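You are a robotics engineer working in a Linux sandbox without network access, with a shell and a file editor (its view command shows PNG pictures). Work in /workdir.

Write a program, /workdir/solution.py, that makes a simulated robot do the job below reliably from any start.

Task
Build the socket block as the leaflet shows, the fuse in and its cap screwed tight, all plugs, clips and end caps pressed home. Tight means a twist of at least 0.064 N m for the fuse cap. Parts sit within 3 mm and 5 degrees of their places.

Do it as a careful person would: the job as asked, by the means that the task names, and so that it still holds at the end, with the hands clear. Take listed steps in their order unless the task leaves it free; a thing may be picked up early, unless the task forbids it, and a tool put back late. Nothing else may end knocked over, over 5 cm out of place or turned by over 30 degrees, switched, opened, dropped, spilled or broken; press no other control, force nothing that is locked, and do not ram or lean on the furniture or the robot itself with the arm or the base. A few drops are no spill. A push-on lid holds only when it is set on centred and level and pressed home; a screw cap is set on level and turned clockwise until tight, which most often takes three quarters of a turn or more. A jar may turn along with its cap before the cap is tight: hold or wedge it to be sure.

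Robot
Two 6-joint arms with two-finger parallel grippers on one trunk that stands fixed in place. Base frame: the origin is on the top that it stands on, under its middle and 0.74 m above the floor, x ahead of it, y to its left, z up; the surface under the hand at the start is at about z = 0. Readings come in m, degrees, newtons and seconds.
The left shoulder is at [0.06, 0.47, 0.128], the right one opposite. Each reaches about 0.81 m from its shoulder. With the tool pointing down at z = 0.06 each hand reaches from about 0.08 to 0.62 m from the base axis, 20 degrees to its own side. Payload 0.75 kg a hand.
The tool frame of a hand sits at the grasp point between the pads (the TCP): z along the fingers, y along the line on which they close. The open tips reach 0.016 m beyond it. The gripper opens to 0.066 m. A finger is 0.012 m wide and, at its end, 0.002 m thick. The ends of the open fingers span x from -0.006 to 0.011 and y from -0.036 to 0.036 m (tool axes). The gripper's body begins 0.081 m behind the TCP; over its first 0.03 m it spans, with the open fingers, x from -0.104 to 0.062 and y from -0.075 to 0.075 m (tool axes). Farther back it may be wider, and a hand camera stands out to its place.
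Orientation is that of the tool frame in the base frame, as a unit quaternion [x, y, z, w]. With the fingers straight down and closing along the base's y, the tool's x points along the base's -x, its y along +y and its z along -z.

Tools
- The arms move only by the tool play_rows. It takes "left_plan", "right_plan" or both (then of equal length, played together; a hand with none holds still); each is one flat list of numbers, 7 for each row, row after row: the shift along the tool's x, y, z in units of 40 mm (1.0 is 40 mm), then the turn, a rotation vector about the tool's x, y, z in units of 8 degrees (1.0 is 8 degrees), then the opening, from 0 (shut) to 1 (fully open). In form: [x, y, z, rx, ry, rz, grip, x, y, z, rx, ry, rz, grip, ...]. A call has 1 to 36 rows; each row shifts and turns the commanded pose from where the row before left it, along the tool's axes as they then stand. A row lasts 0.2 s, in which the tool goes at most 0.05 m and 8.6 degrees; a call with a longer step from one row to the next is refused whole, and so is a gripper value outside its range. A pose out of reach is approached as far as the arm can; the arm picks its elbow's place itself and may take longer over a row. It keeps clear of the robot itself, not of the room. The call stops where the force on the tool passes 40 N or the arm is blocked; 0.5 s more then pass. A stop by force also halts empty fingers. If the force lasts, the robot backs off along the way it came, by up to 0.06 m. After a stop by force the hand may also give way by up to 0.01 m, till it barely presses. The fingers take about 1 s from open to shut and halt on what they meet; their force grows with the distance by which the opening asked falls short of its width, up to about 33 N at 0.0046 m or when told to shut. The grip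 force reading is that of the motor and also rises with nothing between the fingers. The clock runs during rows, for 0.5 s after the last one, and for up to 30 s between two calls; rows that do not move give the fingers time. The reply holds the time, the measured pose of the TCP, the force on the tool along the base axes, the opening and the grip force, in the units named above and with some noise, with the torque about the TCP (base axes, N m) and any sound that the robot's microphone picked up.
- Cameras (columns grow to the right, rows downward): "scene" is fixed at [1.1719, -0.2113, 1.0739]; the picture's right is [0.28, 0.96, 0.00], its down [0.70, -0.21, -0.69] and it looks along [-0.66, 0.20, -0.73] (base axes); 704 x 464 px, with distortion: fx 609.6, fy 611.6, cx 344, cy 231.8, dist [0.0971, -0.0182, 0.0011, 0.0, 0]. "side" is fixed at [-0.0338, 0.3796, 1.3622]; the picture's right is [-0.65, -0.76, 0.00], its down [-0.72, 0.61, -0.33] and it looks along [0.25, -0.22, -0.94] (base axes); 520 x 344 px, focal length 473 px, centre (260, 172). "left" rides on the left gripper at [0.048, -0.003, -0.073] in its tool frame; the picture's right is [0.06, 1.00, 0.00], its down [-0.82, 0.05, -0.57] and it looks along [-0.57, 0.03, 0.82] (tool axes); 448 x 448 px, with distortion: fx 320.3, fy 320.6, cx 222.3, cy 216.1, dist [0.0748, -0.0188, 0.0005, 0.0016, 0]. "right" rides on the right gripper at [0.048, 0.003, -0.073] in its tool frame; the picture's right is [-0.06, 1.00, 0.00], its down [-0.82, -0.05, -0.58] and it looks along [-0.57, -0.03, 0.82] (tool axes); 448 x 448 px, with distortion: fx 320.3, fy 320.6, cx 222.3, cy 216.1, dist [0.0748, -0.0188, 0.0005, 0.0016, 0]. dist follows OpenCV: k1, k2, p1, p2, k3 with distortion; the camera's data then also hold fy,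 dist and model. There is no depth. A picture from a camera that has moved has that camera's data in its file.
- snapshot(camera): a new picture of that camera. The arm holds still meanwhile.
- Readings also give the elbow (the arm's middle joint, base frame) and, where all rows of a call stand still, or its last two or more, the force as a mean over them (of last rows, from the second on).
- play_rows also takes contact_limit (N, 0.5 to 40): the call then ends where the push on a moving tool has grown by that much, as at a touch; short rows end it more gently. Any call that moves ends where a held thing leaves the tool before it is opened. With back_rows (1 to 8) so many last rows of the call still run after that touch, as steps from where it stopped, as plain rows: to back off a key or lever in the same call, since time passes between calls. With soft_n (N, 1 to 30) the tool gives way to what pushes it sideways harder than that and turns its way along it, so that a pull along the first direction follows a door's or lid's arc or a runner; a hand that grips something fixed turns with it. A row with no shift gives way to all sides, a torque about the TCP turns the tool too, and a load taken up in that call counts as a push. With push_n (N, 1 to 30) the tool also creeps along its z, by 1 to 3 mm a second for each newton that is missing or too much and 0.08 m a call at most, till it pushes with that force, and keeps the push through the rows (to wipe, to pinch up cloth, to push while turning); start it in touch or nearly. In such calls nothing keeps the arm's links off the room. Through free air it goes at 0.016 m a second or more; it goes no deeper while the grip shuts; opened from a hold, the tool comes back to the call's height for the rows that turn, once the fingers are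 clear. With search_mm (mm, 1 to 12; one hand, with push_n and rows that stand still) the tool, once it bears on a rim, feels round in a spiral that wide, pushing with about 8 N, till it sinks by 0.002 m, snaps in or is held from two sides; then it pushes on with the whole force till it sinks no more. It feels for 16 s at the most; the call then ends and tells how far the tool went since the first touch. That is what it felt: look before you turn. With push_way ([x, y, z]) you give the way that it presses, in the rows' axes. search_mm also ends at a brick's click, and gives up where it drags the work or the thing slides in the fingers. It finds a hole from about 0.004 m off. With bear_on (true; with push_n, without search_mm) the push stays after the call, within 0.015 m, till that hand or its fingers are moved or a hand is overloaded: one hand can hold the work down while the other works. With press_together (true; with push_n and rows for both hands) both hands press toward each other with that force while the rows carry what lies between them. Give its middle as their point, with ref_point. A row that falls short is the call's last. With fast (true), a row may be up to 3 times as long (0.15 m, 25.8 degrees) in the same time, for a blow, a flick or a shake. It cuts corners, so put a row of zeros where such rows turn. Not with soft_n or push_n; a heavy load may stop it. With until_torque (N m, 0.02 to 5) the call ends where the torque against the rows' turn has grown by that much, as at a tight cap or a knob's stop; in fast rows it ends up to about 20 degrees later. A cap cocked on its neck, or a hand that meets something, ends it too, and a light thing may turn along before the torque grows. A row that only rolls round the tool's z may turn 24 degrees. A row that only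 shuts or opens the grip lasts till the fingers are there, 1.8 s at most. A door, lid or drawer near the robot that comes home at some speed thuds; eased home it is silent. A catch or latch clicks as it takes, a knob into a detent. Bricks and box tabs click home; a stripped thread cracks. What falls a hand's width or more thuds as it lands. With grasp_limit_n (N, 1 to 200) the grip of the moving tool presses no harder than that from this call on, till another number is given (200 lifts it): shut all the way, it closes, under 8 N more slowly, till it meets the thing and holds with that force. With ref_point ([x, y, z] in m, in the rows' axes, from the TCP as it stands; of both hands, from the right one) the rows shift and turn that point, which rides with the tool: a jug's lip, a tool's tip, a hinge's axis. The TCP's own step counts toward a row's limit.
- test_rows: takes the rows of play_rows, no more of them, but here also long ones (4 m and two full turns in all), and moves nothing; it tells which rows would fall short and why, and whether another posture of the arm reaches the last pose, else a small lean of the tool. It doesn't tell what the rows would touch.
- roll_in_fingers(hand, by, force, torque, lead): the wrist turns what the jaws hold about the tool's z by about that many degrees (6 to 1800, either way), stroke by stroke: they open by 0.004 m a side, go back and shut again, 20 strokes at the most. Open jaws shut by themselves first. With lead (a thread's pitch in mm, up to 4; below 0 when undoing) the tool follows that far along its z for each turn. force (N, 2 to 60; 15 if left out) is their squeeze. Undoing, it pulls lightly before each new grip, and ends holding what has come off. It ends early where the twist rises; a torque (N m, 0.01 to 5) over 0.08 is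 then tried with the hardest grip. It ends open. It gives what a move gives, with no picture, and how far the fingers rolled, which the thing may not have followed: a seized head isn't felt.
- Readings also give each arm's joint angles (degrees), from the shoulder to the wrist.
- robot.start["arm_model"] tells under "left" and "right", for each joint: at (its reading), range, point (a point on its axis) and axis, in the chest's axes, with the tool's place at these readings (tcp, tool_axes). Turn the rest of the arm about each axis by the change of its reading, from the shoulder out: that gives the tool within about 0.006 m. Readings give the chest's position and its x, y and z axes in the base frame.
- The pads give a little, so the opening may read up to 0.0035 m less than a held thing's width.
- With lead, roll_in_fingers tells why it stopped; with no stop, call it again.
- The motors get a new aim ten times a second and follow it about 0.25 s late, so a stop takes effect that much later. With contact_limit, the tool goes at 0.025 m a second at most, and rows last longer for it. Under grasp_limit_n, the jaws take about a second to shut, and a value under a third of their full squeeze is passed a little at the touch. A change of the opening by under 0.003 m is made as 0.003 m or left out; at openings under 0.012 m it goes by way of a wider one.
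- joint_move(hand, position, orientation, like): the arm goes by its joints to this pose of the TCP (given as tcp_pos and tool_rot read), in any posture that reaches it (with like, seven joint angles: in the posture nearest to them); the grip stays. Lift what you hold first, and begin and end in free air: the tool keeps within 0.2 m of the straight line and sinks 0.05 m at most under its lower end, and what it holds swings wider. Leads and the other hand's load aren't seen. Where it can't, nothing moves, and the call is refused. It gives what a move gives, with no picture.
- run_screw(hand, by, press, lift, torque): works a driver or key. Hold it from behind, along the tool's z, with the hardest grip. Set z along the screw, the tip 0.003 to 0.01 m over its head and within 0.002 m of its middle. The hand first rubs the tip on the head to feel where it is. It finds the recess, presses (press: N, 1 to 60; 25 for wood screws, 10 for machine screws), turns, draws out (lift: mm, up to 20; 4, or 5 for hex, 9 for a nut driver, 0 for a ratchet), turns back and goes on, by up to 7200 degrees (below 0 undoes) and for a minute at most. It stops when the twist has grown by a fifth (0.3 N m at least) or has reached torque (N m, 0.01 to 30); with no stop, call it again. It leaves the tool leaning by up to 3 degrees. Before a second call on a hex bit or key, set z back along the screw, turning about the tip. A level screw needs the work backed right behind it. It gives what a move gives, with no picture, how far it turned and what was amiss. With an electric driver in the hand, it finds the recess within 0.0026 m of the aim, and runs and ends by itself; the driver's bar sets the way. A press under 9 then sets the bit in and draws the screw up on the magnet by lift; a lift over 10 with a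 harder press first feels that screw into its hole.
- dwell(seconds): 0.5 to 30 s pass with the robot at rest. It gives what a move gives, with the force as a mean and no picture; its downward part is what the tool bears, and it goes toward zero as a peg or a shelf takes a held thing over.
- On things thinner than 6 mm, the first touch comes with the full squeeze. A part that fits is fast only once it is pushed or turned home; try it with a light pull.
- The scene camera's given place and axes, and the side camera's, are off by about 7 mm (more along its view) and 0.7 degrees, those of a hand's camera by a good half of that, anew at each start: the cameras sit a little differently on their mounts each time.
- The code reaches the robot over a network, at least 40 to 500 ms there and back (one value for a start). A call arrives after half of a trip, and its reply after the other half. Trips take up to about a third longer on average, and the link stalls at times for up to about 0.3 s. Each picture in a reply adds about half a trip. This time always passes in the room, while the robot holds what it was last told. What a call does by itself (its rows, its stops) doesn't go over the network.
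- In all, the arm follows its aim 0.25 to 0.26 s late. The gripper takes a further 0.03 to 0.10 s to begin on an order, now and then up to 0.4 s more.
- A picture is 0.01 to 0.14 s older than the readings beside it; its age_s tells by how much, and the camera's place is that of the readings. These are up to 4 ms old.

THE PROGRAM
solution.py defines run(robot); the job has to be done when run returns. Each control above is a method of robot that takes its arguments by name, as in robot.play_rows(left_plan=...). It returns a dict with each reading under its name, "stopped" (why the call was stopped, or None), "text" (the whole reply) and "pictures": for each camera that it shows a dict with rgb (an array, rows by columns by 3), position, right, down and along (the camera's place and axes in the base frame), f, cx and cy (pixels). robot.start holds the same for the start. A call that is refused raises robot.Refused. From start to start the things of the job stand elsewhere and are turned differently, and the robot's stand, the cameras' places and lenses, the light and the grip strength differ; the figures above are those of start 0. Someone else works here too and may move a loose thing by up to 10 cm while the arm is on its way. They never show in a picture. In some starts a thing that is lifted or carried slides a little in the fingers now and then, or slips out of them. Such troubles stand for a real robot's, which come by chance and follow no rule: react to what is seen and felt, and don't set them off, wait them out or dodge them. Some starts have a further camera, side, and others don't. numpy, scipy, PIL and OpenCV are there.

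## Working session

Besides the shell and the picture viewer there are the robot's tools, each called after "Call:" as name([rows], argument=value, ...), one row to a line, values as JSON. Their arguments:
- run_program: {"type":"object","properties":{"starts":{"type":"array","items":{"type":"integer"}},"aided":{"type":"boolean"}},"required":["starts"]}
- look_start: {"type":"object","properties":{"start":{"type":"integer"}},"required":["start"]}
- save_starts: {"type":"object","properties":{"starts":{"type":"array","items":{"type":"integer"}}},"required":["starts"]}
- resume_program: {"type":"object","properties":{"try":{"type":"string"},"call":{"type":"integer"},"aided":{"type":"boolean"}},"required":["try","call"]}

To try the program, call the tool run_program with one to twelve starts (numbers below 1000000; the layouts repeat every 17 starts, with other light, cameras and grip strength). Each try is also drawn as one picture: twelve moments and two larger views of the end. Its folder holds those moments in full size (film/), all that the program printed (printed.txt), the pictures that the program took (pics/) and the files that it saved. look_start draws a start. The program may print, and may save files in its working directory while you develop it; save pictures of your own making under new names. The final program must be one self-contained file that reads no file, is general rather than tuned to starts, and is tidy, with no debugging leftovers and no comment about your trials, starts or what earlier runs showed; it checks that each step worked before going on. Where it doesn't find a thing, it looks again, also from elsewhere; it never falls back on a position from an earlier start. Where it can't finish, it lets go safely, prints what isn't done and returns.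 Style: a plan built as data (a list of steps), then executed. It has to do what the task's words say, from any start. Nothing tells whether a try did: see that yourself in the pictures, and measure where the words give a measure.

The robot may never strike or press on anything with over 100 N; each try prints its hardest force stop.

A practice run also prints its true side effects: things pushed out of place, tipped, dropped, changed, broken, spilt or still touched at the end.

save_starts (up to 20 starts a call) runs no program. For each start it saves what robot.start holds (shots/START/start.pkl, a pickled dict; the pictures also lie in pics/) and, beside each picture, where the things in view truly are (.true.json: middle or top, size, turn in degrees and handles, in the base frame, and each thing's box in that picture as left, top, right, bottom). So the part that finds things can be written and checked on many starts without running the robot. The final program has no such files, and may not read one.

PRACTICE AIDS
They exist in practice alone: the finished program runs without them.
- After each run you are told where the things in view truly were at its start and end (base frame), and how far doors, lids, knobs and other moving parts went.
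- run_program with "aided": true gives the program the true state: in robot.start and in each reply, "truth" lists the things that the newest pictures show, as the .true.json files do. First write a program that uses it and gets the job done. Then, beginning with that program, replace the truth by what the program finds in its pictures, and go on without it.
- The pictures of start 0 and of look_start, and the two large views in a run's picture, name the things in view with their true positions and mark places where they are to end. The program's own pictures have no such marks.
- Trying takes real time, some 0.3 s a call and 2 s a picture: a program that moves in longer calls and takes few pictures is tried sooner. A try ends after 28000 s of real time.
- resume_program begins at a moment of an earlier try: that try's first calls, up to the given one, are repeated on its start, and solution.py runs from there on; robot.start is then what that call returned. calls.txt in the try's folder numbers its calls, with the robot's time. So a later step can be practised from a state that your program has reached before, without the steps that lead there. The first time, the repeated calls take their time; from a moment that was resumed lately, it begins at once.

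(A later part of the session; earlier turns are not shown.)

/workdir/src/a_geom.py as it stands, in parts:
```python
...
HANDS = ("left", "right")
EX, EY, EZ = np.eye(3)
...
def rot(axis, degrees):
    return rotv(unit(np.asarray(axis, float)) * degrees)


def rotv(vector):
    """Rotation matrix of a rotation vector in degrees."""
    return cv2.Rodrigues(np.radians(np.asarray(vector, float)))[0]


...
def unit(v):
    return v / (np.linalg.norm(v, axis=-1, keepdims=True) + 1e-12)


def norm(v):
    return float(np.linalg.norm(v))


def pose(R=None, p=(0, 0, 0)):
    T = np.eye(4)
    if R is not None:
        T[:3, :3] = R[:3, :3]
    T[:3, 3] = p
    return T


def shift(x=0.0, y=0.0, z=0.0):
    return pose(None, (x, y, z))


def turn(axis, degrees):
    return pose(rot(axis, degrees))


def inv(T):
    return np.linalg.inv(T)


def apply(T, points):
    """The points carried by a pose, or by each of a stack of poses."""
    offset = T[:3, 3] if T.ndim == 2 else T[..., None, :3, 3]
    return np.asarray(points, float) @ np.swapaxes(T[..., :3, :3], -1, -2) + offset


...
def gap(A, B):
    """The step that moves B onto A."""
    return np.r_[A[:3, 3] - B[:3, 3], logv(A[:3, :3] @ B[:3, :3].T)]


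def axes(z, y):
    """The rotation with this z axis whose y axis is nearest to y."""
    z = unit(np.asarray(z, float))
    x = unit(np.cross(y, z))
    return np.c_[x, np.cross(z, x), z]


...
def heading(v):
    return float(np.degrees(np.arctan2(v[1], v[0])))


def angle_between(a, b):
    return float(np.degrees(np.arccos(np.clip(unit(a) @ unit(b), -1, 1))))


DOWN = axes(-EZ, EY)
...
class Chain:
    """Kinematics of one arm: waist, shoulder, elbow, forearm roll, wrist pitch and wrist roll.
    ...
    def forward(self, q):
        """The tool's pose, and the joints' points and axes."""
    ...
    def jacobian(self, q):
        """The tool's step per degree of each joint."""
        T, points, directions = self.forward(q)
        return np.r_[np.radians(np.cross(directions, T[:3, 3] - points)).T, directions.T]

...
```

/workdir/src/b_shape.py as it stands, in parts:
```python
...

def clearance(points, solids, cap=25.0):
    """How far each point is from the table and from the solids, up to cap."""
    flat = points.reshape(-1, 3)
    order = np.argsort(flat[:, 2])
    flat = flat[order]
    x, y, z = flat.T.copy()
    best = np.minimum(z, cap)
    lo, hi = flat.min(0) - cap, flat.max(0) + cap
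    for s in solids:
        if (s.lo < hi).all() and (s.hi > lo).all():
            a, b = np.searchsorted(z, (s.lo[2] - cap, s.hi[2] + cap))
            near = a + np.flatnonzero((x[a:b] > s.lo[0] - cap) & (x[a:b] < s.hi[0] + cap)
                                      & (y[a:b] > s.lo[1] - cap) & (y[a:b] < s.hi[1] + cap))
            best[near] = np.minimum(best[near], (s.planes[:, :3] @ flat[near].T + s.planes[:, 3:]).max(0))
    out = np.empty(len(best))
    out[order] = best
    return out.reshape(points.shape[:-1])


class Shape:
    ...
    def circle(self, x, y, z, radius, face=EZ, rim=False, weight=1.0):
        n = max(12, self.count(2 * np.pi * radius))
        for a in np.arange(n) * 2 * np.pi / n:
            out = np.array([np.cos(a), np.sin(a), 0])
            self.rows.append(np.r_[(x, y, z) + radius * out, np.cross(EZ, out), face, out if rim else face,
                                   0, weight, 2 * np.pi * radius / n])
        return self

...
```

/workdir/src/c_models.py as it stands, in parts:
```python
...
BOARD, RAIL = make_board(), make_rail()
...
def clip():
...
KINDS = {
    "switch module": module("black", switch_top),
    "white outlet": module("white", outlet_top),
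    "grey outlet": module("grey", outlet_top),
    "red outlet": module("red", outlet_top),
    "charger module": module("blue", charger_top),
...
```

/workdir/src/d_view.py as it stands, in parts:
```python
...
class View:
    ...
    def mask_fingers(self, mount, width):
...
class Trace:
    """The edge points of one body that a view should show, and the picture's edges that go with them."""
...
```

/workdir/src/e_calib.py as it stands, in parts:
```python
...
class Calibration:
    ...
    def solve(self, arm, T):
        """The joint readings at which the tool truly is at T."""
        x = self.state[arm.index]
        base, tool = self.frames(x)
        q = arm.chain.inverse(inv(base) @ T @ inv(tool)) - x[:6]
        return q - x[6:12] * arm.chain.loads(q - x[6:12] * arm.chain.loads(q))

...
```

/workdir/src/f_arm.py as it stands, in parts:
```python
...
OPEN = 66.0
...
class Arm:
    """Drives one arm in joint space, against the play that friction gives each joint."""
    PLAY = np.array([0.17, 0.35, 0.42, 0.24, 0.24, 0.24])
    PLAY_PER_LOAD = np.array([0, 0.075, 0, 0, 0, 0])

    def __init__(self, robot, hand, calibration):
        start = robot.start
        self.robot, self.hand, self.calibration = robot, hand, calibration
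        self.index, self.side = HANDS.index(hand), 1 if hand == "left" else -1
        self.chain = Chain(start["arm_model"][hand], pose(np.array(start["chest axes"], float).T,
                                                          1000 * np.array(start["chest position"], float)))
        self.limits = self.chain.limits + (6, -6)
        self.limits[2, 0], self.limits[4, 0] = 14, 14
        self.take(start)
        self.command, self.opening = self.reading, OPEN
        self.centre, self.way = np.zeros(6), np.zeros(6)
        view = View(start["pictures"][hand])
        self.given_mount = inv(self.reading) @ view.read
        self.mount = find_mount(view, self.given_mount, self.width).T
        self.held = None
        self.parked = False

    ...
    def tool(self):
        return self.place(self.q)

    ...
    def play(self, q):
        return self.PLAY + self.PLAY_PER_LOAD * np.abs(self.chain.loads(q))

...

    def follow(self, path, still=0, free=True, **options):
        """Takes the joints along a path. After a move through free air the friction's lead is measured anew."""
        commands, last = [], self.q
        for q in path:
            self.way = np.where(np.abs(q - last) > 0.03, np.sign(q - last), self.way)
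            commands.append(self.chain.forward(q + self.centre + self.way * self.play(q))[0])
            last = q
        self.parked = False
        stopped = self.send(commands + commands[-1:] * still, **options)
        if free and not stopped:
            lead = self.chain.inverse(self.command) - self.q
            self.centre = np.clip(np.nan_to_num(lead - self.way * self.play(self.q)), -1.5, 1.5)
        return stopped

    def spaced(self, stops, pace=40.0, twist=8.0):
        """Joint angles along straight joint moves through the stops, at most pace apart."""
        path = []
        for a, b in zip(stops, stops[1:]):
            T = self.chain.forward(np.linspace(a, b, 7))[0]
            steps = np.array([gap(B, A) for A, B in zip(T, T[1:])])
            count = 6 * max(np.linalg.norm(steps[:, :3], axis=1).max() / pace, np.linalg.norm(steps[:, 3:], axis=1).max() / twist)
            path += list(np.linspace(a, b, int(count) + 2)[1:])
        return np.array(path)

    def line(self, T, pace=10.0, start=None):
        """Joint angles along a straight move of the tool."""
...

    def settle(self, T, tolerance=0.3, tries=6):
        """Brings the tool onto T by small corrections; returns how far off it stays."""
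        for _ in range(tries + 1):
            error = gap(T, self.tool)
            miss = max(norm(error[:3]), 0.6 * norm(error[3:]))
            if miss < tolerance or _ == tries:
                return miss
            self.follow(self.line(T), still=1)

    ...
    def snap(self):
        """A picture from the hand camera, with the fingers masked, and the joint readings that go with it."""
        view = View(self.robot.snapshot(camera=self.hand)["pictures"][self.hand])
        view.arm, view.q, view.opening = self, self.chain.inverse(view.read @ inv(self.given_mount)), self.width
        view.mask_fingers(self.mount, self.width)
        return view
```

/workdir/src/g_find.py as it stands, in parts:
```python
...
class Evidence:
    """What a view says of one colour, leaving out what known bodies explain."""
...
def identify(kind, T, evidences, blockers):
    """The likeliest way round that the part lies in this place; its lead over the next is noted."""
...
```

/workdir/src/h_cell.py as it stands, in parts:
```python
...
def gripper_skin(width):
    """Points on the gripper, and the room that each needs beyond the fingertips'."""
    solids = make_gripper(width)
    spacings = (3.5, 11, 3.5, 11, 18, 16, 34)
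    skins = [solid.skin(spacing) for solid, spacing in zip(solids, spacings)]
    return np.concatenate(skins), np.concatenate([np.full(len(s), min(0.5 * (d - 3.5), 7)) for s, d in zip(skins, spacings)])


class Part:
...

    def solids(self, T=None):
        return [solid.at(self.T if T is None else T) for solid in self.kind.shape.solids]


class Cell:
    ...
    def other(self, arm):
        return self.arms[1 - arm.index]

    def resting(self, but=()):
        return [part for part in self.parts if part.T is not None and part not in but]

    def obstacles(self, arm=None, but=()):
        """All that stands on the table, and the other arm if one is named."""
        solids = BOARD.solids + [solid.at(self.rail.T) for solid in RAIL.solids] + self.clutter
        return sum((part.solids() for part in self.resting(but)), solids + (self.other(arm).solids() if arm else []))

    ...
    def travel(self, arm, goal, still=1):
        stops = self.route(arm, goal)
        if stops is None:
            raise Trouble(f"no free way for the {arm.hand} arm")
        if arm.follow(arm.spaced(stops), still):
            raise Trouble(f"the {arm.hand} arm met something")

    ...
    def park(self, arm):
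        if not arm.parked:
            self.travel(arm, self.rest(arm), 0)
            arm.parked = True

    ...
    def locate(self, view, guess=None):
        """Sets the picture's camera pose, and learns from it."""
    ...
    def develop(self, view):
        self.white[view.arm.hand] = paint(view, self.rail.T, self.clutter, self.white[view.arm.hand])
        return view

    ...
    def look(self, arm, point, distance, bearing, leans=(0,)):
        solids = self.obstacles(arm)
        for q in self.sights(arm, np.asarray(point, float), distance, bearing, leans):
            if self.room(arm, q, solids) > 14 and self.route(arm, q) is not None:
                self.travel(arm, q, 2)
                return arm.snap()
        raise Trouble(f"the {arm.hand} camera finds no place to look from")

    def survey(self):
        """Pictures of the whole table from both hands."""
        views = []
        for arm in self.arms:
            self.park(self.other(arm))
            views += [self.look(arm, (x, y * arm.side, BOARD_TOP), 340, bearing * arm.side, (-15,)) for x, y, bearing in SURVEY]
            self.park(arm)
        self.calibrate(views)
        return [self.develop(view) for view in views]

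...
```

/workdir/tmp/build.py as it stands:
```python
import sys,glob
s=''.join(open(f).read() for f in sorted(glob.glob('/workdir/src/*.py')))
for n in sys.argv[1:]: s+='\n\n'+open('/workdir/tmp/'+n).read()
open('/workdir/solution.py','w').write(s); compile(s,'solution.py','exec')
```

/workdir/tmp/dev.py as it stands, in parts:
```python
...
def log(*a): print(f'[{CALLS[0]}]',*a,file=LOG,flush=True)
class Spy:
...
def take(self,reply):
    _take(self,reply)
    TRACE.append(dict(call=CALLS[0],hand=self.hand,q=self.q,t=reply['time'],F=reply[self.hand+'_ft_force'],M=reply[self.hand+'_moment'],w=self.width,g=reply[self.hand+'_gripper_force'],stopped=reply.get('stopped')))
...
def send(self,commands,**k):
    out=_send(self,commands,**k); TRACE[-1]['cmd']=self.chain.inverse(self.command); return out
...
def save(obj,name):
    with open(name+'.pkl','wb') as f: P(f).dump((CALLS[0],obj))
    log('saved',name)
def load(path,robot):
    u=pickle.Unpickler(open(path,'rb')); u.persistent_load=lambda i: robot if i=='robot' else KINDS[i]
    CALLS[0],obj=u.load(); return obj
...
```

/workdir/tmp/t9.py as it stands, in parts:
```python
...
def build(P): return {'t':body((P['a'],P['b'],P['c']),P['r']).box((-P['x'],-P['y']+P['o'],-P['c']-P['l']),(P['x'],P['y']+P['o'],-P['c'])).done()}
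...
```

```bash
cd /workdir; cat runs/013*/log.txt runs/013*/printed.txt
```

```text
[50] [0.3095, 0.2264, 0.152] [-0.27, 0.962, -0.022, 0.012] [44.3, -2.0, 0.0, 107.2, 0.0, 71.9, 75.6] [0.0949, 0.436, 0.43] 
   q [-44.27 -80.77  95.9   -0.08  72.   -75.61] snap [-44.32 -80.7   95.92  -0.01  71.83 -75.69] cmd [-44.32 -79.79  95.99   0.03  71.67 -75.93]
[52] [0.3094, 0.2264, 0.1518] [-0.27, 0.963, -0.022, 0.012] [44.3, -2.0, 0.0, 107.2, 0.0, 71.9, 75.6] [0.0949, 0.436, 0.43] 
   q [-44.28 -80.77  95.94  -0.08  71.96 -75.59] snap [-44.33 -80.69  95.95  -0.01  71.83 -75.69] cmd [-44.32 -79.79  95.99   0.03  71.67 -75.93]
[54] [0.3093, 0.2263, 0.1514] [-0.27, 0.963, -0.021, 0.012] [44.3, -2.0, 0.0, 107.2, 0.0, 71.9, 75.6] [0.0949, 0.436, 0.43] 
   q [-44.34 -80.69  95.92  -0.01  72.   -75.66] snap [-44.34 -80.68  95.98  -0.01  71.82 -75.69] cmd [-44.32 -79.79  95.99   0.03  71.67 -75.93]
[56] [0.3092, 0.2264, 0.1512] [-0.27, 0.963, -0.021, 0.012] [44.3, -2.0, 0.0, 107.3, 0.0, 71.9, 75.6] [0.0949, 0.436, 0.43] 
   q [-44.34 -80.7   95.98  -0.01  71.95 -75.66] snap [-44.31 -80.7   95.99  -0.03  71.84 -75.64] cmd [-44.32 -79.79  95.99   0.03  71.67 -75.93]
[58] [0.3091, 0.2264, 0.151] [-0.27, 0.963, -0.021, 0.012] [44.3, -1.9, 0.0, 107.3, 0.0, 71.9, 75.6] [0.0949, 0.436, 0.43] 
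   q [-44.35 -80.7   96.02  -0.01  71.91 -75.67] snap [-44.32 -80.69  96.02  -0.03  71.83 -75.64] cmd [-44.32 -79.79  95.99   0.03  71.67 -75.93]
[60] [0.3089, 0.2262, 0.1509] [-0.27, 0.963, -0.021, 0.012] [44.4, -1.9, 0.0, 107.3, 0.0, 71.9, 75.6] [0.095, 0.4348, 0.43] 
   q [-44.4  -80.7   96.04  -0.01  71.89 -75.72] snap [-44.34 -80.68  96.04  -0.02  71.82 -75.65] cmd [-44.32 -79.79  95.99   0.03  71.67 -75.93]
[62] [0.3089, 0.2262, 0.1507] [-0.27, 0.963, -0.02, 0.012] [44.4, -1.9, 0.0, 107.3, 0.0, 71.9, 75.6] [0.095, 0.4348, 0.43] 
   q [-44.44 -80.63  95.99   0.05  71.97 -75.77] snap [-44.37 -80.68  96.11  -0.    71.78 -75.71] cmd [-44.32 -79.79  95.99   0.03  71.67 -75.93]
[64] [0.3088, 0.2263, 0.1506] [-0.27, 0.963, -0.02, 0.012] [44.4, -1.9, 0.0, 107.4, 0.0, 71.9, 75.6] [0.095, 0.4348, 0.43] 
   q [-44.44 -80.65  96.03   0.05  71.95 -75.77] snap [-44.38 -80.68  96.13   0.    71.78 -75.72] cmd [-44.32 -79.79  95.99   0.03  71.67 -75.93]
[64] time: 90.9
left_tcp_pos: [0.3088, 0.2263, 0.1506]
left_tool_rot: [-0.27, 0.963, -0.02, 0.012]
left_ft_force: [-0.3, 1.2, 2.6]
left_mean force: [-0.31, 0.82, 2.58]
left_moment: [0.09, 0.12, -0.01]
left_width: 0.0659
left_gripper_force: 0.1
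left_joint angles: [44.4, -1.9, 0.0, 107.4, 0.0, 71.9, 75.6]
left_elbow: [0.095, 0.4348, 0.43]
right_tcp_pos: [0.3454, -0.3557, 0.2759]
right_tool_rot: [-0.188, 0.982, 0.002, 0.002]
right_ft_force: [4.2, 1.4, 0.9]
right_mean force: [4.81, 2.0, 1.25]
right_moment: [0.07, -0.17, 0.02]
right_width: 0.0659
right_gripper_force: 0.0
right_joint angles: [21.7, -9.5, 0.0, 91.5, 0.2, 97.7, -0.1]
right_elbow: [0.0688, -0.4669, 0.4339]
left joints allow a turn about the tool's z of: [250.0, -100.0]
chest position: [0.0, 0.0, 0.1279]
chest axes: [[1.0, 0.0, 0.0], [0.0, 1.0, 0.0], [0.0, 0.0, 1.0]]
[65] dict_keys(['stopped', 'text', 'taken', 'pictures'])
[66] {'stopped': None, 'text': "left hand would fall short: row 2 (row 2: the arm would meet the robot's body; short by 0.132 m and 0.0 degrees; no clear posture reaches the last pose from here)", 'left hand would fall short': "row 2 (row 2: the arm would meet the robot's body; short by 0.132 m and 0.0 degrees; no clear posture reaches the last pose from here)", 'pictures': {}}
```

```bash
cd /workdir; cat > tmp/x_noise.py <<'E'
def run(robot):
    robot=Spy(robot); cell=load('/workdir/runs/012_start3/surveyed.pkl',robot); arm=cell.arms[0]
    T=pose(rot(EZ,30)@DOWN,(0,200,150)); cell.travel(arm,arm.solve(T))
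    q0=arm.q.copy(); sc=np.array([.06,.2,.12,.1,.1,.1]); rng=np.random.default_rng(0)
    for k in list(range(0,10))+list(range(10,-10,-1))+list(range(-10,1)):
        arm.send([arm.chain.forward(q0+k*sc)[0]])
    for k in range(30):
        arm.send([arm.chain.forward(q0+rng.uniform(-8,8,6)*sc)[0]]*(1+k%2))
    pickle.dump(TRACE,open('trace.pkl','wb'))
E
python3 tmp/build.py dev.py x_noise.py
cat > tmp/s3.py <<'E'
exec(open("/workdir/tmp/lib.py").read())
tr=pickle.load(open(sys.argv[1],'rb'))
D=[t for t in tr if 'cmd' in t][2:]; q0=D[0]['cmd']
im=np.full((900,1500,3),255,np.uint8)
for j in range(6):
    sc=65/abs(np.array([d['cmd'][j] for d in D])-q0[j]).max(); y0=75+150*j
    for key,c in (('cmd',(0,0,255)),('q',(255,0,0))):
        P=np.array([(20+20*i,y0-sc*(d[key][j]-q0[j])) for i,d in enumerate(D)]).astype(np.int32); cv2.polylines(im,[P],False,c,1)
        for p in P: cv2.circle(im,tuple(map(int,p)),2,c,-1)
cv2.imwrite('tmp/a.png',im)
E
```

```text
(no output)
```

Call:
resume_program(try="012_start3", call=47)

```text
start 3: the program ran to its end; ended at 143 s after 72 calls; force stops 0; side effects: none; picture: runs/014_start3/film.png
truly, at the start (base frame, m): switch module middle [0.481, 0.005, 0.033], turned -112.0 degrees; white outlet module middle [0.495, 0.414, 0.03], turned 59.0 degrees; grey outlet module middle [0.482, -0.085, 0.03], turned -118.0 degrees; red outlet module middle [0.47, 0.075, 0.03], turned -90.0 degrees; charger module middle [0.429, -0.178, 0.03], turned 83.0 degrees; data module middle [0.501, 0.161, 0.03], turned -91.0 degrees; end cap middle [0.215, 0.316, 0.021], turned 180.0 degrees; end cap middle [0.348, 0.26, 0.019], turned 62.0 degrees; fuse cap middle [0.481, -0.282, 0.02], turned -4.0 degrees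; cord clip middle [0.261, -0.401, 0.011], turned -91.0 degrees; cord clip middle [0.392, -0.297, 0.019], turned 131.0 degrees; outlet tester middle [0.255, 0.39, 0.044], turned 0.0 degrees; plug timer middle [0.335, 0.338, 0.033], turned 87.0 degrees; phone charger middle [0.33, 0.468, 0.019], turned -179.0 degrees; memory stick middle [0.24, -0.265, 0.042], turned 0.0 degrees; card reader middle [0.295, -0.265, 0.039], turned 0.0 degrees
truly, at the end (base frame, m): switch module middle [0.481, 0.005, 0.033], turned -112.0 degrees; white outlet module middle [0.495, 0.414, 0.03], turned 59.0 degrees; grey outlet module middle [0.482, -0.085, 0.03], turned -118.0 degrees; red outlet module middle [0.47, 0.075, 0.03], turned -90.0 degrees; charger module middle [0.429, -0.178, 0.03], turned 83.0 degrees; data module middle [0.501, 0.161, 0.03], turned -91.0 degrees; fuse middle [0.375, -0.34, 0.028], turned -90.0 degrees; end cap middle [0.215, 0.316, 0.021], turned 180.0 degrees; end cap middle [0.348, 0.26, 0.019], turned 62.0 degrees; fuse cap middle [0.481, -0.282, 0.02], turned -4.0 degrees; cord clip middle [0.261, -0.401, 0.011], turned -91.0 degrees; cord clip middle [0.392, -0.297, 0.019], turned 131.0 degrees; outlet tester middle [0.255, 0.39, 0.044], turned 0.0 degrees; plug timer middle [0.335, 0.338, 0.033], turned 87.0 degrees; phone charger middle [0.33, 0.468, 0.019], turned -179.0 degrees; memory stick middle [0.24, -0.265, 0.042], turned 0.0 degrees
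```

```bash
cd /workdir; python3 tmp/s3.py runs/014*/trace.pkl
```

```text
(no output)
```

View /workdir/tmp/a.png

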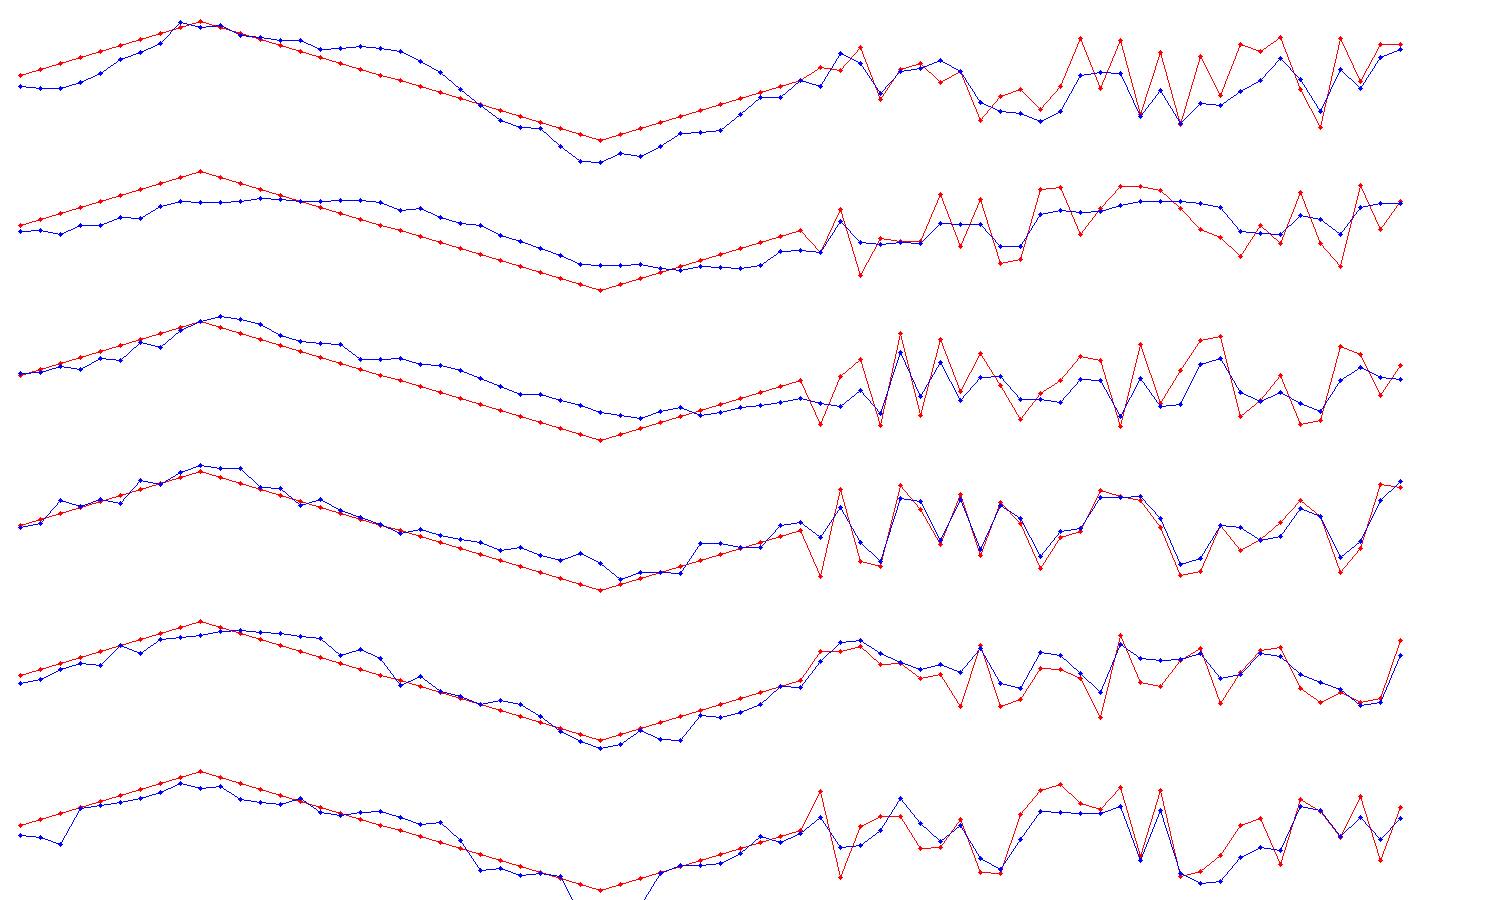

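```bash
cd /workdir; cat > tmp/s4.py <<'E'
exec(open("/workdir/tmp/lib.py").read())
from scipy.optimize import minimize
st=pickle.load(open('/workdir/runs/010_start3/survey.pkl','rb'))['start']
seqs=[]
for f in ('runs/012_start3/trace.pkl','runs/014_start3/trace.pkl'):
    tr=pickle.load(open(f,'rb'))
    for h in HANDS:
        D=[t for t in tr if 'cmd' in t and t['hand']==h and t['call']>47]
        if D: seqs.append((Chain(st['arm_model'][h],pose(np.array(st['chest axes'],float).T,1000*np.array(st['chest position'],float))),D))
def soft(x,p,s): return s*(np.logaddexp(0,(x-p)/s)-np.logaddexp(0,(-x-p)/s))
for j in range(6):
    def err(P):
        p,g,s,back=abs(P); E=[]
        for ch,D in seqs:
            c=0; m=0
            for a,b in zip(D,D[1:]):
                c=m+(c-m)*(1-back)
                x=b['cmd'][j]-a['q'][j]-c; pred=soft(x,p,s+0.01); e=b['q'][j]-a['q'][j]-pred
                slope=(soft(x+.01,p,s+.01)-soft(x-.01,p,s+.01))/0.02
                c-=g*e*slope; m+=0.05*(c-m)
                if abs(b['cmd']-a['q']).max()<3: E.append(e)
        return np.sqrt(np.mean(np.square(E)))
    r=minimize(err,[0.2+0.6*(j==1),0.6,0.1,0.1],method='Nelder-Mead'); print(j,abs(r.x),round(r.fun,3))
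E
python3 tmp/s4.py
```

```text
0 [0.15 0.33 0.08 0.09] 0.114
1 [0.89 1.08 0.07 0.16] 0.12
2 [0.42 0.69 0.17 0.1 ] 0.157
3 [0.21 0.31 0.38 0.06] 0.152
4 [0.24 0.64 0.2  0.23] 0.163
5 [0.19 0.26 0.15 0.1 ] 0.19
```

```bash
cd /workdir; cat >> tmp/s4.py <<'E'
PP=[(.15,.5,.08),(.89,.9,.07),(.42,.7,.17),(.15,.6,.15),(.2,.7,.15),(.15,.6,.15)]
rows=[]
for si,(ch,D) in enumerate(seqs):
    c=np.zeros(6); p,g,s=np.array(PP).T
    for a,b in zip(D,D[1:]):
        x=b['cmd']-a['q']-c; e=b['q']-a['q']-soft(x,p,s); slope=(soft(x+.01,p,s)-soft(x-.01,p,s))/0.02; c=0.9*(c-g*e*slope)
        st_=gap(ch.forward(b['cmd'])[0],ch.forward(a['cmd'])[0]); rows.append((si,norm(st_[:3]),*e,*(ch.jacobian(b['q'])@e)[:3]))
R=np.array(rows)
for lo,hi in ((0,1),(1,2),(2,4),(4,8),(8,20),(20,60),(60,1000)):
    m=(R[:,1]>=lo)&(R[:,1]<hi); print(lo,hi,m.sum(),np.sqrt((R[m,2:]**2).mean(0)))
E
python3 tmp/s4.py 2>&1 | tail -7
```

```text
0 1 3 [0.11 0.15 0.07 0.17 0.14 0.25 0.26 0.08 0.62]
1 2 2 [0.06 0.06 0.11 0.2  0.11 0.16 0.48 0.26 0.77]
2 4 51 [0.09 0.11 0.1  0.14 0.12 0.2  0.41 0.53 0.63]
4 8 37 [0.13 0.11 0.17 0.16 0.18 0.17 0.62 0.54 0.78]
8 20 50 [0.13 0.13 0.2  0.17 0.19 0.22 0.56 0.73 1.05]
20 60 13 [0.12 0.18 0.35 0.19 0.31 0.2  0.62 1.07 1.05]
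60 1000 11 [0.31 0.32 0.38 0.3  0.32 0.29 1.55 1.34 0.96]
```

```bash
cd /workdir
python3 - <<'E'
s=open('src/f_arm.py').read()
s=s.replace('''    PLAY = np.array([0.17, 0.35, 0.42, 0.24, 0.24, 0.24])
    PLAY_PER_LOAD = np.array([0, 0.075, 0, 0, 0, 0])
''','''    PLAY = np.array([0.13, 0.35, 0.4, 0.13, 0.18, 0.13])
    PLAY_PER_LOAD = np.array([0, 0.08, 0, 0, 0, 0])
    STIFFNESS = np.array([0.75, 4.6, 3.96, 0.175, 0.65, 0.18])
''')
s=s.replace("        self.centre, self.way = np.zeros(6), np.zeros(6)\n","        self.centre = np.zeros(6)\n")
a=s.index('    def follow('); b=s.index('    def spaced(')
s=s[:a]+'''    def follow(self, path, still=0, force=None, **options):
        """Takes the joints along a path, pressing with a force in newtons if one is given for each row.

        After a move through free air the joints' offsets are measured anew.
        """
        commands, anchor = [], self.q
        for k, q in enumerate(path):
            anchor = np.clip(anchor, q - 0.12, q + 0.12)
            way = (q - anchor) / 0.12
            lead = self.centre + way * self.play(q) + (0 if force is None else self.lead(q, force[k]))
            commands.append(self.chain.forward(q + lead)[0])
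        self.parked = False
        stopped = self.send(commands + commands[-1:] * still, **options)
        if force is None and not stopped:
            self.centre = np.clip(0.95 * self.centre + 0.65 * (path[-1] - self.q), -1.2, 1.2)
        return stopped

    def lead(self, q, force):
        """How far the joints' aim must lie ahead of them for the tool to press with this force."""
        local = self.calibration.base[:3, :3].T @ force
        return np.degrees(self.chain.jacobian(q)[:3].T @ local) / 1000 / self.STIFFNESS

    def grip(self, opening, **options):
        self.opening = float(np.clip(opening, 0, OPEN))
        self.send([self.command], **options)

'''+s[b:]
a=s.index('    def settle('); b=s.index('    def solids(')
s=s[:a]+'''    def settle(self, T, tolerance=0.6, tries=5, slack=(1, 1, 1)):
        """Brings the tool onto T by small corrections; slack widens the tolerance along each axis."""
        for k in range(tries):
            error = gap(T, self.tool)
            if max(norm(error[:3] / slack), 0.5 * norm(error[3:])) < tolerance * (1 + 0.15 * k):
                break
            self.follow(self.line(T, 40))

'''+s[b:]
s=s.replace('''        view.mask_fingers(self.mount, self.width)
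        return view''','''        view.mask_fingers(self.mount, self.width)
        self.q = view.q
        return view''')
open('src/f_arm.py','w').write(s)
s=open('src/h_cell.py').read()
s=s.replace("                return arm.snap()\n","                return arm.snap()\n")
s=s.replace('''    def survey(self):''','''    def see(self, arm, point, distance, bearing, leans=(0,)):
        return self.develop(self.locate(self.look(arm, point, distance, bearing, leans)))

    def survey(self):''')
open('src/h_cell.py','w').write(s)
E
cat > src/i_grasp.py <<'E'


# ---------------------------------------------------------------- grasps

TIP, PAD_MIDDLE = 16.0, 3.0


class Grasps:
    """The ways to hold a kind of part: the tool's poses in its frame, with their widths and costs."""

    def __init__(self, kind):
        rows = []
        for k in (k for k in range(3) if kind.half[k] < 29.5 and not (kind.is_round and k)):
            i, j = (k + 1) % 3, (k + 2) % 3
            for angle, flip in itertools.product(range(0, 360, 15), (1, -1)):
                along = np.cos(np.radians(angle)) * np.eye(3)[i] + np.sin(np.radians(angle)) * np.eye(3)[j]
                R = axes(along, flip * np.eye(3)[k])
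                length, breadth = (1 / np.abs(R[:, n] / kind.half).max() for n in (2, 0))
                square = angle % 90 == 0
                for depth in {min(d, 2 * length - 2) for d in (10, 17, 25)}:
                    for aside in (0, breadth - 5.5, 5.5 - breadth) if square and breadth > 9 else (0,):
                        place = (depth - length - TIP) * along + (aside - PAD_MIDDLE) * R[:, 0]
                        cost = 0.12 * max(0, 17 - depth) + 0.04 * abs(aside) + 0.2 * (not square)
                        rows += [(turn(EZ, spin) @ pose(R, place), 2 * kind.half[k], cost)
                                 for spin in (range(0, 180, 30) if kind.is_round else (0,))]
        T, width, cost = (np.array(column) for column in zip(*rows))
        keep = room_of(T, width + 1.2, kind.shape.solids, False) > 0.3
        self.T, self.width, self.cost = T[keep], width[keep], cost[keep]


def room_of(tools, openings, solids, table=True):
    """The clearance of the gripper at each of the poses."""
    out = np.empty(len(tools))
    for opening in np.unique(openings):
        points, pad = gripper_skin(float(opening))
        chosen = openings == opening
        out[chosen] = (clearance(apply(tools[chosen], points), solids, table=table) - pad).min(-1)
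    return out


@functools.lru_cache(maxsize=None)
def grasps_of(kind):
    return Grasps(kind)


def pinched(kind, grasp):
    """The nearest grasp in which the part lies flat and in the middle between the fingers."""
    P = inv(grasp)
    if kind.is_round:
        P = P @ turn(EZ, heading(P[1, :3]))
    k = np.abs(P[1, :3]).argmax()
    normal = P[:3, k] * np.sign(P[1, k])
    return inv(pose(rotv(unit(np.cross(normal, EY)) * angle_between(normal, EY)) @ P[:3, :3], P[:3, 3] * (1, 0, 1)))
E
python3 - <<'E'
s=open('/workdir/src/b_shape.py').read()
s=s.replace("def clearance(points, solids, cap=25.0):","def clearance(points, solids, cap=25.0, table=True):").replace("    best = np.minimum(z, cap)\n","    best = np.minimum(z, cap) if table else np.full(len(z), cap)\n")
open('/workdir/src/b_shape.py','w').write(s)
E
cat > tmp/x_ins.py <<'E'
N=[0]
def shot(view,name,bodies=()):
    im=cv2.resize(np.uint8(255*(np.clip(view.image,0,255)/255)**0.75)[:,:,::-1],None,fx=1.5,fy=1.5)
    for sh,T in bodies:
        for p in Trace(view,view.pose,sh,T).pixels: cv2.circle(im,tuple(int(x) for x in np.round((p+0.5)*1.5-0.5)),1,(0,255,0),-1)
    cv2.imwrite(f'v{N[0]:02d}_{name}.png',im); N[0]+=1
def closelook(cell,arm,part):
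    b=heading(part.T[:3,3]-apply(cell.calibration.base,arm.chain.shoulder))
    views=[cell.see(arm,part.T[:3,3],190,b+180+d) for d in (-50,50)]
    known=[p.body for p in cell.resting([part])]
    f=identify(part.kind,part.T,[Evidence(v,part.kind.colour,known) for v in views],known+[(BOARD,np.eye(4))])
    log('close',part.name,gap(f.T,part.T),f'{f.fill:.2f} {f.edges:.2f} lead {f.lead:.0f}',[(v.node.trusted,round(v.node.surprise,1)) for v in views]); part.T=f.T
    for v in views: shot(v,'close',[part.body])
def pick(cell,arm,part,home,axis):
    g=grasps_of(part.kind); tools=part.T@g.T
    ok=~np.isnan(arm.solve(tools)).any(1)&~np.isnan(arm.solve(home@g.T)).any(1)&(g.T[:,2,2]<-0.99)&(abs(g.T[:,axis,1])>.9)
    idx=np.flatnonzero(ok); r=room_of(tools[idx],np.minimum(g.width[idx]+12,OPEN),cell.obstacles(arm,[part]))
    k=idx[np.argmin(g.cost[idx]+10*(r<2)+0.002*abs(arm.solve(tools[idx])[:,5]))]
    T=tools[k]; arm.opening=min(g.width[k]+12,OPEN)
    cell.travel(arm,arm.solve(T@shift(z=-45))); arm.follow(arm.line(T,25)); arm.settle(T,1.0); log('at grasp',gap(T,arm.tool))
    arm.grip(0); log('closed',arm.width,g.width[k],arm.reply[arm.hand+'_gripper_force'],gap(T,arm.tool))
    part.grasp=pinched(part.kind,inv(part.T)@arm.tool); part.T=None; arm.held=part
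    arm.follow(arm.line(shift(z=50)@arm.tool,12))
    v=arm.snap(); v.pose=arm.tool@arm.mount; shot(v,'held',[(part.kind.shape,arm.tool@inv(part.grasp))])
def state(arm,part,home,tag):
    P=arm.tool@inv(part.grasp); r=arm.reply
    log(tag,gap(P,home),'F',r[arm.hand+'_ft_force'],f'w {arm.width:.1f}',r['stopped'],[l for l in r['text'].split('\n') if ':' not in l or l.split(':')[0] not in KEYS])
def run(robot):
    robot=Spy(robot); cell=load('/workdir/runs/012_start3/surveyed.pkl',robot); L,R=cell.arms; P={p.name:p for p in cell.parts}
    globals()['KEYS']=set(robot.start)|{h+'_mean force' for h in HANDS}|{h+" joints allow a turn about the tool's z of" for h in HANDS}
    for arm,name,mod,dx,off,axis,mode in ((R,'purple stick','charger module',-12,0,1,'own'),(R,'pink stick','charger module',12,2,1,'search'),(L,'outlet tester','white outlet',0,1.5,0,'search')):
        cell.park(cell.other(arm)); part=P[name]; m=P[mod]
        closelook(cell,arm,m); closelook(cell,arm,part)
        home=m.T@shift(dx,0,20+part.kind.half[2])@turn(EZ,90)
        pick(cell,arm,part,home,axis)
        hover=shift(off,0,part.kind.tip+3)@home@part.grasp
        cell.travel(arm,arm.solve(shift(z=25)@hover)); arm.follow(arm.line(hover,25)); arm.settle(hover,0.5); state(arm,part,home,'hover')
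        v=arm.snap(); v.pose=arm.tool@arm.mount; shot(v,'hover',[(part.kind.shape,arm.tool@inv(part.grasp)),m.body])
        if mode=='own':
            arm.follow(arm.line(shift(z=-5)@hover,10),force=[0*EZ]); state(arm,part,home,'down')
            for f in (2,4,7,10,14,18,22,26,30):
                arm.follow([arm.solve(shift(z=-1.5)@arm.tool)],force=[-f*EZ],still=1); state(arm,part,home,f'push {f}')
        else:
            arm.send([arm.command]*2,push_n=25,search_mm=4); state(arm,part,home,'searched')
        v=arm.snap(); v.pose=arm.tool@arm.mount; shot(v,'pushed',[(part.kind.shape,arm.tool@inv(part.grasp)),m.body])
        T=arm.tool
        r=robot.play_rows(**{arm.hand+'_plan':[0,0,0,0,0,0,0]}); arm.take(r); state(arm,part,home,'still')
        if mode=='own': arm.follow([arm.q],force=[0*EZ]); state(arm,part,home,'relaxed')
        else: arm.command=arm.reading
        part.T=arm.tool@inv(part.grasp); arm.grip(arm.width+12); state(arm,part,home,'opened'); arm.held=None
        arm.send([arm.command@shift(z=-60)]); log('backed',gap(arm.command,arm.reading))
        arm.take(robot.joint_move(hand=arm.hand,position=list(arm.reading[:3,3]/1000),orientation=list(Rotation.from_matrix(arm.reading[:3,:3]).as_quat()))); arm.command=arm.reading
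        arm.opening=OPEN; closelook(cell,arm,part); log('final',gap(part.T,home))
    pickle.dump(TRACE,open('trace.pkl','wb'))
E
python3 tmp/build.py dev.py x_ins.py; python3 -c "
exec(open('tmp/lib.py').read())
for n,k in KINDS.items(): t=time.time(); print(n,len(grasps_of(k).T),round(time.time()-t,2),end='; ')"
```

```text
switch module 256 0.18; white outlet 356 0.15; grey outlet 356 0.15; red outlet 356 0.16; charger module 356 0.15; data module 356 0.15; end cap 344 0.14; outlet tester 340 0.17; plug timer 304 0.16; phone charger 328 0.15; white stick 226 0.12; purple stick 184 0.09; pink stick 242 0.11; teal stick 292 0.13; clip 360 0.13; fuse cap 360 0.38; fuse 176 0.14; 
```

Call:
resume_program(try="012_start3", call=47)

```text
start 3: the program ran to its end; ended at 305 s after 105 calls; force stops 1, the hardest at 40 N; side effects: none; picture: runs/015_start3/film.png
truly, at the start (base frame, m): switch module middle [0.481, 0.005, 0.033], turned -112.0 degrees; white outlet module middle [0.495, 0.414, 0.03], turned 59.0 degrees; grey outlet module middle [0.482, -0.085, 0.03], turned -118.0 degrees; red outlet module middle [0.47, 0.075, 0.03], turned -90.0 degrees; charger module middle [0.429, -0.178, 0.03], turned 83.0 degrees; data module middle [0.501, 0.161, 0.03], turned -91.0 degrees; end cap middle [0.215, 0.316, 0.021], turned 180.0 degrees; end cap middle [0.348, 0.26, 0.019], turned 62.0 degrees; fuse cap middle [0.481, -0.282, 0.02], turned -4.0 degrees; cord clip middle [0.261, -0.401, 0.011], turned -91.0 degrees; cord clip middle [0.392, -0.297, 0.019], turned 131.0 degrees; outlet tester middle [0.255, 0.39, 0.044], turned 0.0 degrees; plug timer middle [0.335, 0.338, 0.033], turned 87.0 degrees; phone charger middle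 [0.33, 0.468, 0.019], turned -179.0 degrees; memory stick middle [0.24, -0.265, 0.042], turned 0.0 degrees; card reader middle [0.295, -0.265, 0.039], turned 0.0 degrees
truly, at the end (base frame, m): switch module middle [0.481, 0.005, 0.033], turned -112.0 degrees; white outlet module middle [0.5, 0.41, 0.03], turned 59.0 degrees; grey outlet module middle [0.482, -0.085, 0.03], turned -118.0 degrees; red outlet module middle [0.47, 0.075, 0.03], turned -90.0 degrees; charger module middle [0.428, -0.177, 0.03], turned 88.0 degrees; data module middle [0.501, 0.161, 0.03], turned -91.0 degrees; fuse middle [0.375, -0.34, 0.028], turned -90.0 degrees; end cap middle [0.214, 0.316, 0.021], turned 180.0 degrees; end cap middle [0.348, 0.26, 0.019], turned 58.0 degrees; fuse cap middle [0.481, -0.282, 0.02], turned -4.0 degrees; cord clip middle [0.261, -0.401, 0.011], turned -90.0 degrees; cord clip middle [0.392, -0.297, 0.019], turned 129.0 degrees; outlet tester middle [0.5, 0.409, 0.069], turned 149.0 degrees; plug timer middle [0.335, 0.338, 0.033], turned 87.0 degrees; phone charger middle [0.33, 0.468, 0.019], turned -179.0 degrees; memory stick middle [0.427, -0.189, 0.066], turned 178.0 degrees
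```

```bash
cd /workdir; cat runs/015*/log.txt runs/015*/printed.txt; cat > tmp/m.py <<'E'
import sys,cv2,glob,numpy as np
fs=[f for a in sys.argv[3:] for f in sorted(glob.glob(a))]; nc=int(sys.argv[1]); sz=int(sys.argv[2])
ims=[cv2.resize(cv2.imread(f),(sz,sz),interpolation=cv2.INTER_AREA) for f in fs]
for i,f in zip(ims,fs): cv2.putText(i,f.split('/')[-1][:-4],(4,14),0,0.45,(255,0,255),1)
while len(ims)%nc: ims.append(ims[0]*0)
cv2.imwrite('/workdir/tmp/a.png',np.vstack([np.hstack(ims[i:i+nc]) for i in range(0,len(ims),nc)]))
E
python3 tmp/m.py 4 450 'runs/015*/v*held*' 'runs/015*/v*hover*' 'runs/015*/v*push*' 'runs/015*/v0[78]*'
```

```text
[51] close charger module [ 0.11 -0.15  0.06  0.02 -0.    0.2 ] 0.79 0.80 lead 68 [(True, 1.1), (True, 0.9)]
[55] close purple stick [ 0.05 -0.12 -0.42  0.21  0.32 -0.21] 0.71 0.95 lead 18 [(True, 1.1), (True, 0.8)]
[58] at grasp [-0.48 -0.4   0.83 -0.09  0.26 -0.22]
[59] closed 7.8 8.8 33.4 [-0.89  0.1   1.03 -0.08  0.26 -0.11]
[67] hover [-0.29 -0.23 11.59  0.08  0.17  0.05] F [9.4, 7.4, 1.3] w 7.8 None []
[69] down [ 0.69  1.39 11.17  0.28 -0.3   0.05] F [-0.7, -1.2, 1.8] w 7.8 None []
[70] push 2 [ 0.7   1.38 10.19  0.27 -0.41  0.04] F [1.9, 0.9, 3.0] w 7.8 None []
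[71] push 4 [-0.65  0.54  7.26  0.16 -0.29  0.03] F [5.5, 4.5, 7.1] w 7.8 None []
[72] push 7 [-0.41  0.63  5.8   0.26 -0.52 -0.09] F [8.1, 3.8, 10.1] w 7.8 None []
[73] push 10 [-0.6   0.43  4.33  0.36 -0.65 -0.1 ] F [8.5, 6.1, 15.1] w 7.8 None []
[74] push 14 [-1.97 -0.14  0.17  0.15 -0.4  -0.23] F [5.0, 2.0, 12.7] w 7.8 None ['heard: snap']
[75] push 18 [-2.02 -0.11  0.03  0.36 -0.64 -0.23] F [10.4, 6.2, 26.7] w 7.8 None []
[76] push 22 [-2.03 -0.17 -0.06  0.78 -1.14 -0.25] F [10.1, 5.8, 32.6] w 7.8 None []
[77] push 26 [-2.16 -0.55 -0.38  1.1  -1.5  -0.38] F [11.6, 5.3, 33.0] w 7.8 None []
[78] push 30 [-2.62 -1.66 -0.83  1.19 -1.86 -0.39] F [-7.2, -6.7, -2.8] w 7.8 stopped in row 2 (right hand): the force on the tool passed its limit at 40 N (the readings are from after the stop); the commanded pose is now the measured one ['stops so far: 1, the hardest at 40 N', 'stopped in row 2 (right hand): the force on the tool passed its limit at 40 N (the readings are from after the stop); the commanded pose is now the measured one']
[80] still [-3.04 -1.24 -0.74  1.31 -1.64 -0.39] F [-2.2, -0.3, -0.8] w 7.8 None ['stops so far: 1, the hardest at 40 N']
[81] relaxed [-3.57 -1.77 -0.68  1.1  -1.5  -0.5 ] F [-5.5, -4.7, -4.9] w 7.8 None ['stops so far: 1, the hardest at 40 N']
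[82] opened [-3.78 -1.77 -0.58  1.1  -1.5  -0.5 ] F [2.2, 1.1, 1.9] w 19.8 None ['stops so far: 1, the hardest at 40 N']
[83] backed [ 2.76 -0.16 10.76  0.67 -1.27  0.02]
[88] close purple stick [-0.03 -1.46  0.25 -1.09  1.09 -1.12] 0.88 0.88 lead 7 [(True, 0.5), (True, 0.5)]
[88] final [-3.6  -3.23 -0.43 -0.01 -0.43 -1.61]
[92] close charger module [ -0.06  -0.88   1.35  -2.81  -2.44 -90.45] 0.60 0.43 lead 1 [(True, 0.8), (True, 0.7)]
[96] close pink stick [-0.1  -0.14 -0.28 -0.02 -0.81 -0.28] 0.81 0.92 lead 18 [(True, 1.0), (True, 0.8)]
[100] at grasp [-0.88  0.09  0.52 -0.03 -0.   -0.07]
[101] closed 8.8 9.2 33.0 [-1.19 -0.01  0.21 -0.15  0.11 -0.07]
[107] hover [ 2.56  0.14 12.13  0.32  0.11  0.06] F [-10.3, -7.3, -2.7] w 8.8 None ['stops so far: 1, the hardest at 40 N']
[109] searched [ 4.93  7.26  7.73  1.67 -1.43  0.63] F [0.1, 6.1, 15.3] w 8.8 None ['the right tool went since the first touch: [-0.0001, 0.0061, 0.0001]', 'stops so far: 1, the hardest at 40 N']
[111] still [ 5.32  6.75  7.73  1.67 -1.44  0.47] F [0.4, 6.1, 15.1] w 8.8 None ['stops so far: 1, the hardest at 40 N']
[112] opened [ 7.86 -0.46 -2.03  0.33 -0.79  0.04] F [1.4, 2.0, 4.1] w 20.8 None ['stops so far: 1, the hardest at 40 N']
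[113] backed [-3.16  8.94 28.06  2.56 -2.    0.74]
[118] close pink stick [ 0.48 -0.51  0.05  1.69  4.16  1.33] -0.42 0.55 lead 5 [(True, 0.7), (True, 0.8)]
[118] final [5.8  6.24 7.78 3.39 2.74 1.71]
[123] close white outlet [-0.01 -0.11  0.01 -0.01 -0.01 -0.1 ] 0.80 0.85 lead 73 [(True, 0.3), (True, 0.9)]
[127] close outlet tester [ 0.12 -0.14 -0.09  0.04 -0.1   0.07] 0.74 0.95 lead 44 [(True, 0.7), (True, 0.6)]
[131] at grasp [ 0.74  0.12  0.94 -0.16 -0.3   0.1 ]
[132] closed 34.9 35.8 32.9 [ 0.04  0.31 -0.31 -0.08 -0.06  0.1 ]
[141] hover [ 2.06 -0.35 22.85 -0.01 -0.06  0.05] F [5.4, 0.0, 2.6] w 34.9 None ['stops so far: 1, the hardest at 40 N']
[143] searched [ 2.43 -5.77  7.09 -0.24 -2.6   0.07] F [-1.7, -0.2, 2.4] w 34.9 stopped in row 2 (left hand): it sank and bears again, or is held from two sides; the commanded pose is now the measured one ['the left tool went since the first touch: [-0.0011, -0.005, -0.0122]', 'stops so far: 1, the hardest at 40 N', 'stopped in row 2 (left hand): it sank and bears again, or is held from two sides; the commanded pose is now the measured one']
[145] still [ 2.43 -5.77  7.19 -0.24 -2.6   0.07] F [-1.6, -0.5, 0.2] w 34.9 None ['stops so far: 1, the hardest at 40 N']
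[146] opened [ 2.43 -5.77  7.19 -0.24 -2.6   0.07] F [-0.1, 0.7, 0.0] w 46.9 None ['stops so far: 1, the hardest at 40 N']
[147] backed [ 1.1   0.28 12.94 -0.22 -1.45  0.16]
[152] close outlet tester [1.7  0.81 1.22 1.89 0.47 0.21] 0.65 0.94 lead 51 [(True, 0.4), (True, 0.5)]
[152] final [ 4.13 -4.96  8.41  1.65 -2.13  0.24]
```

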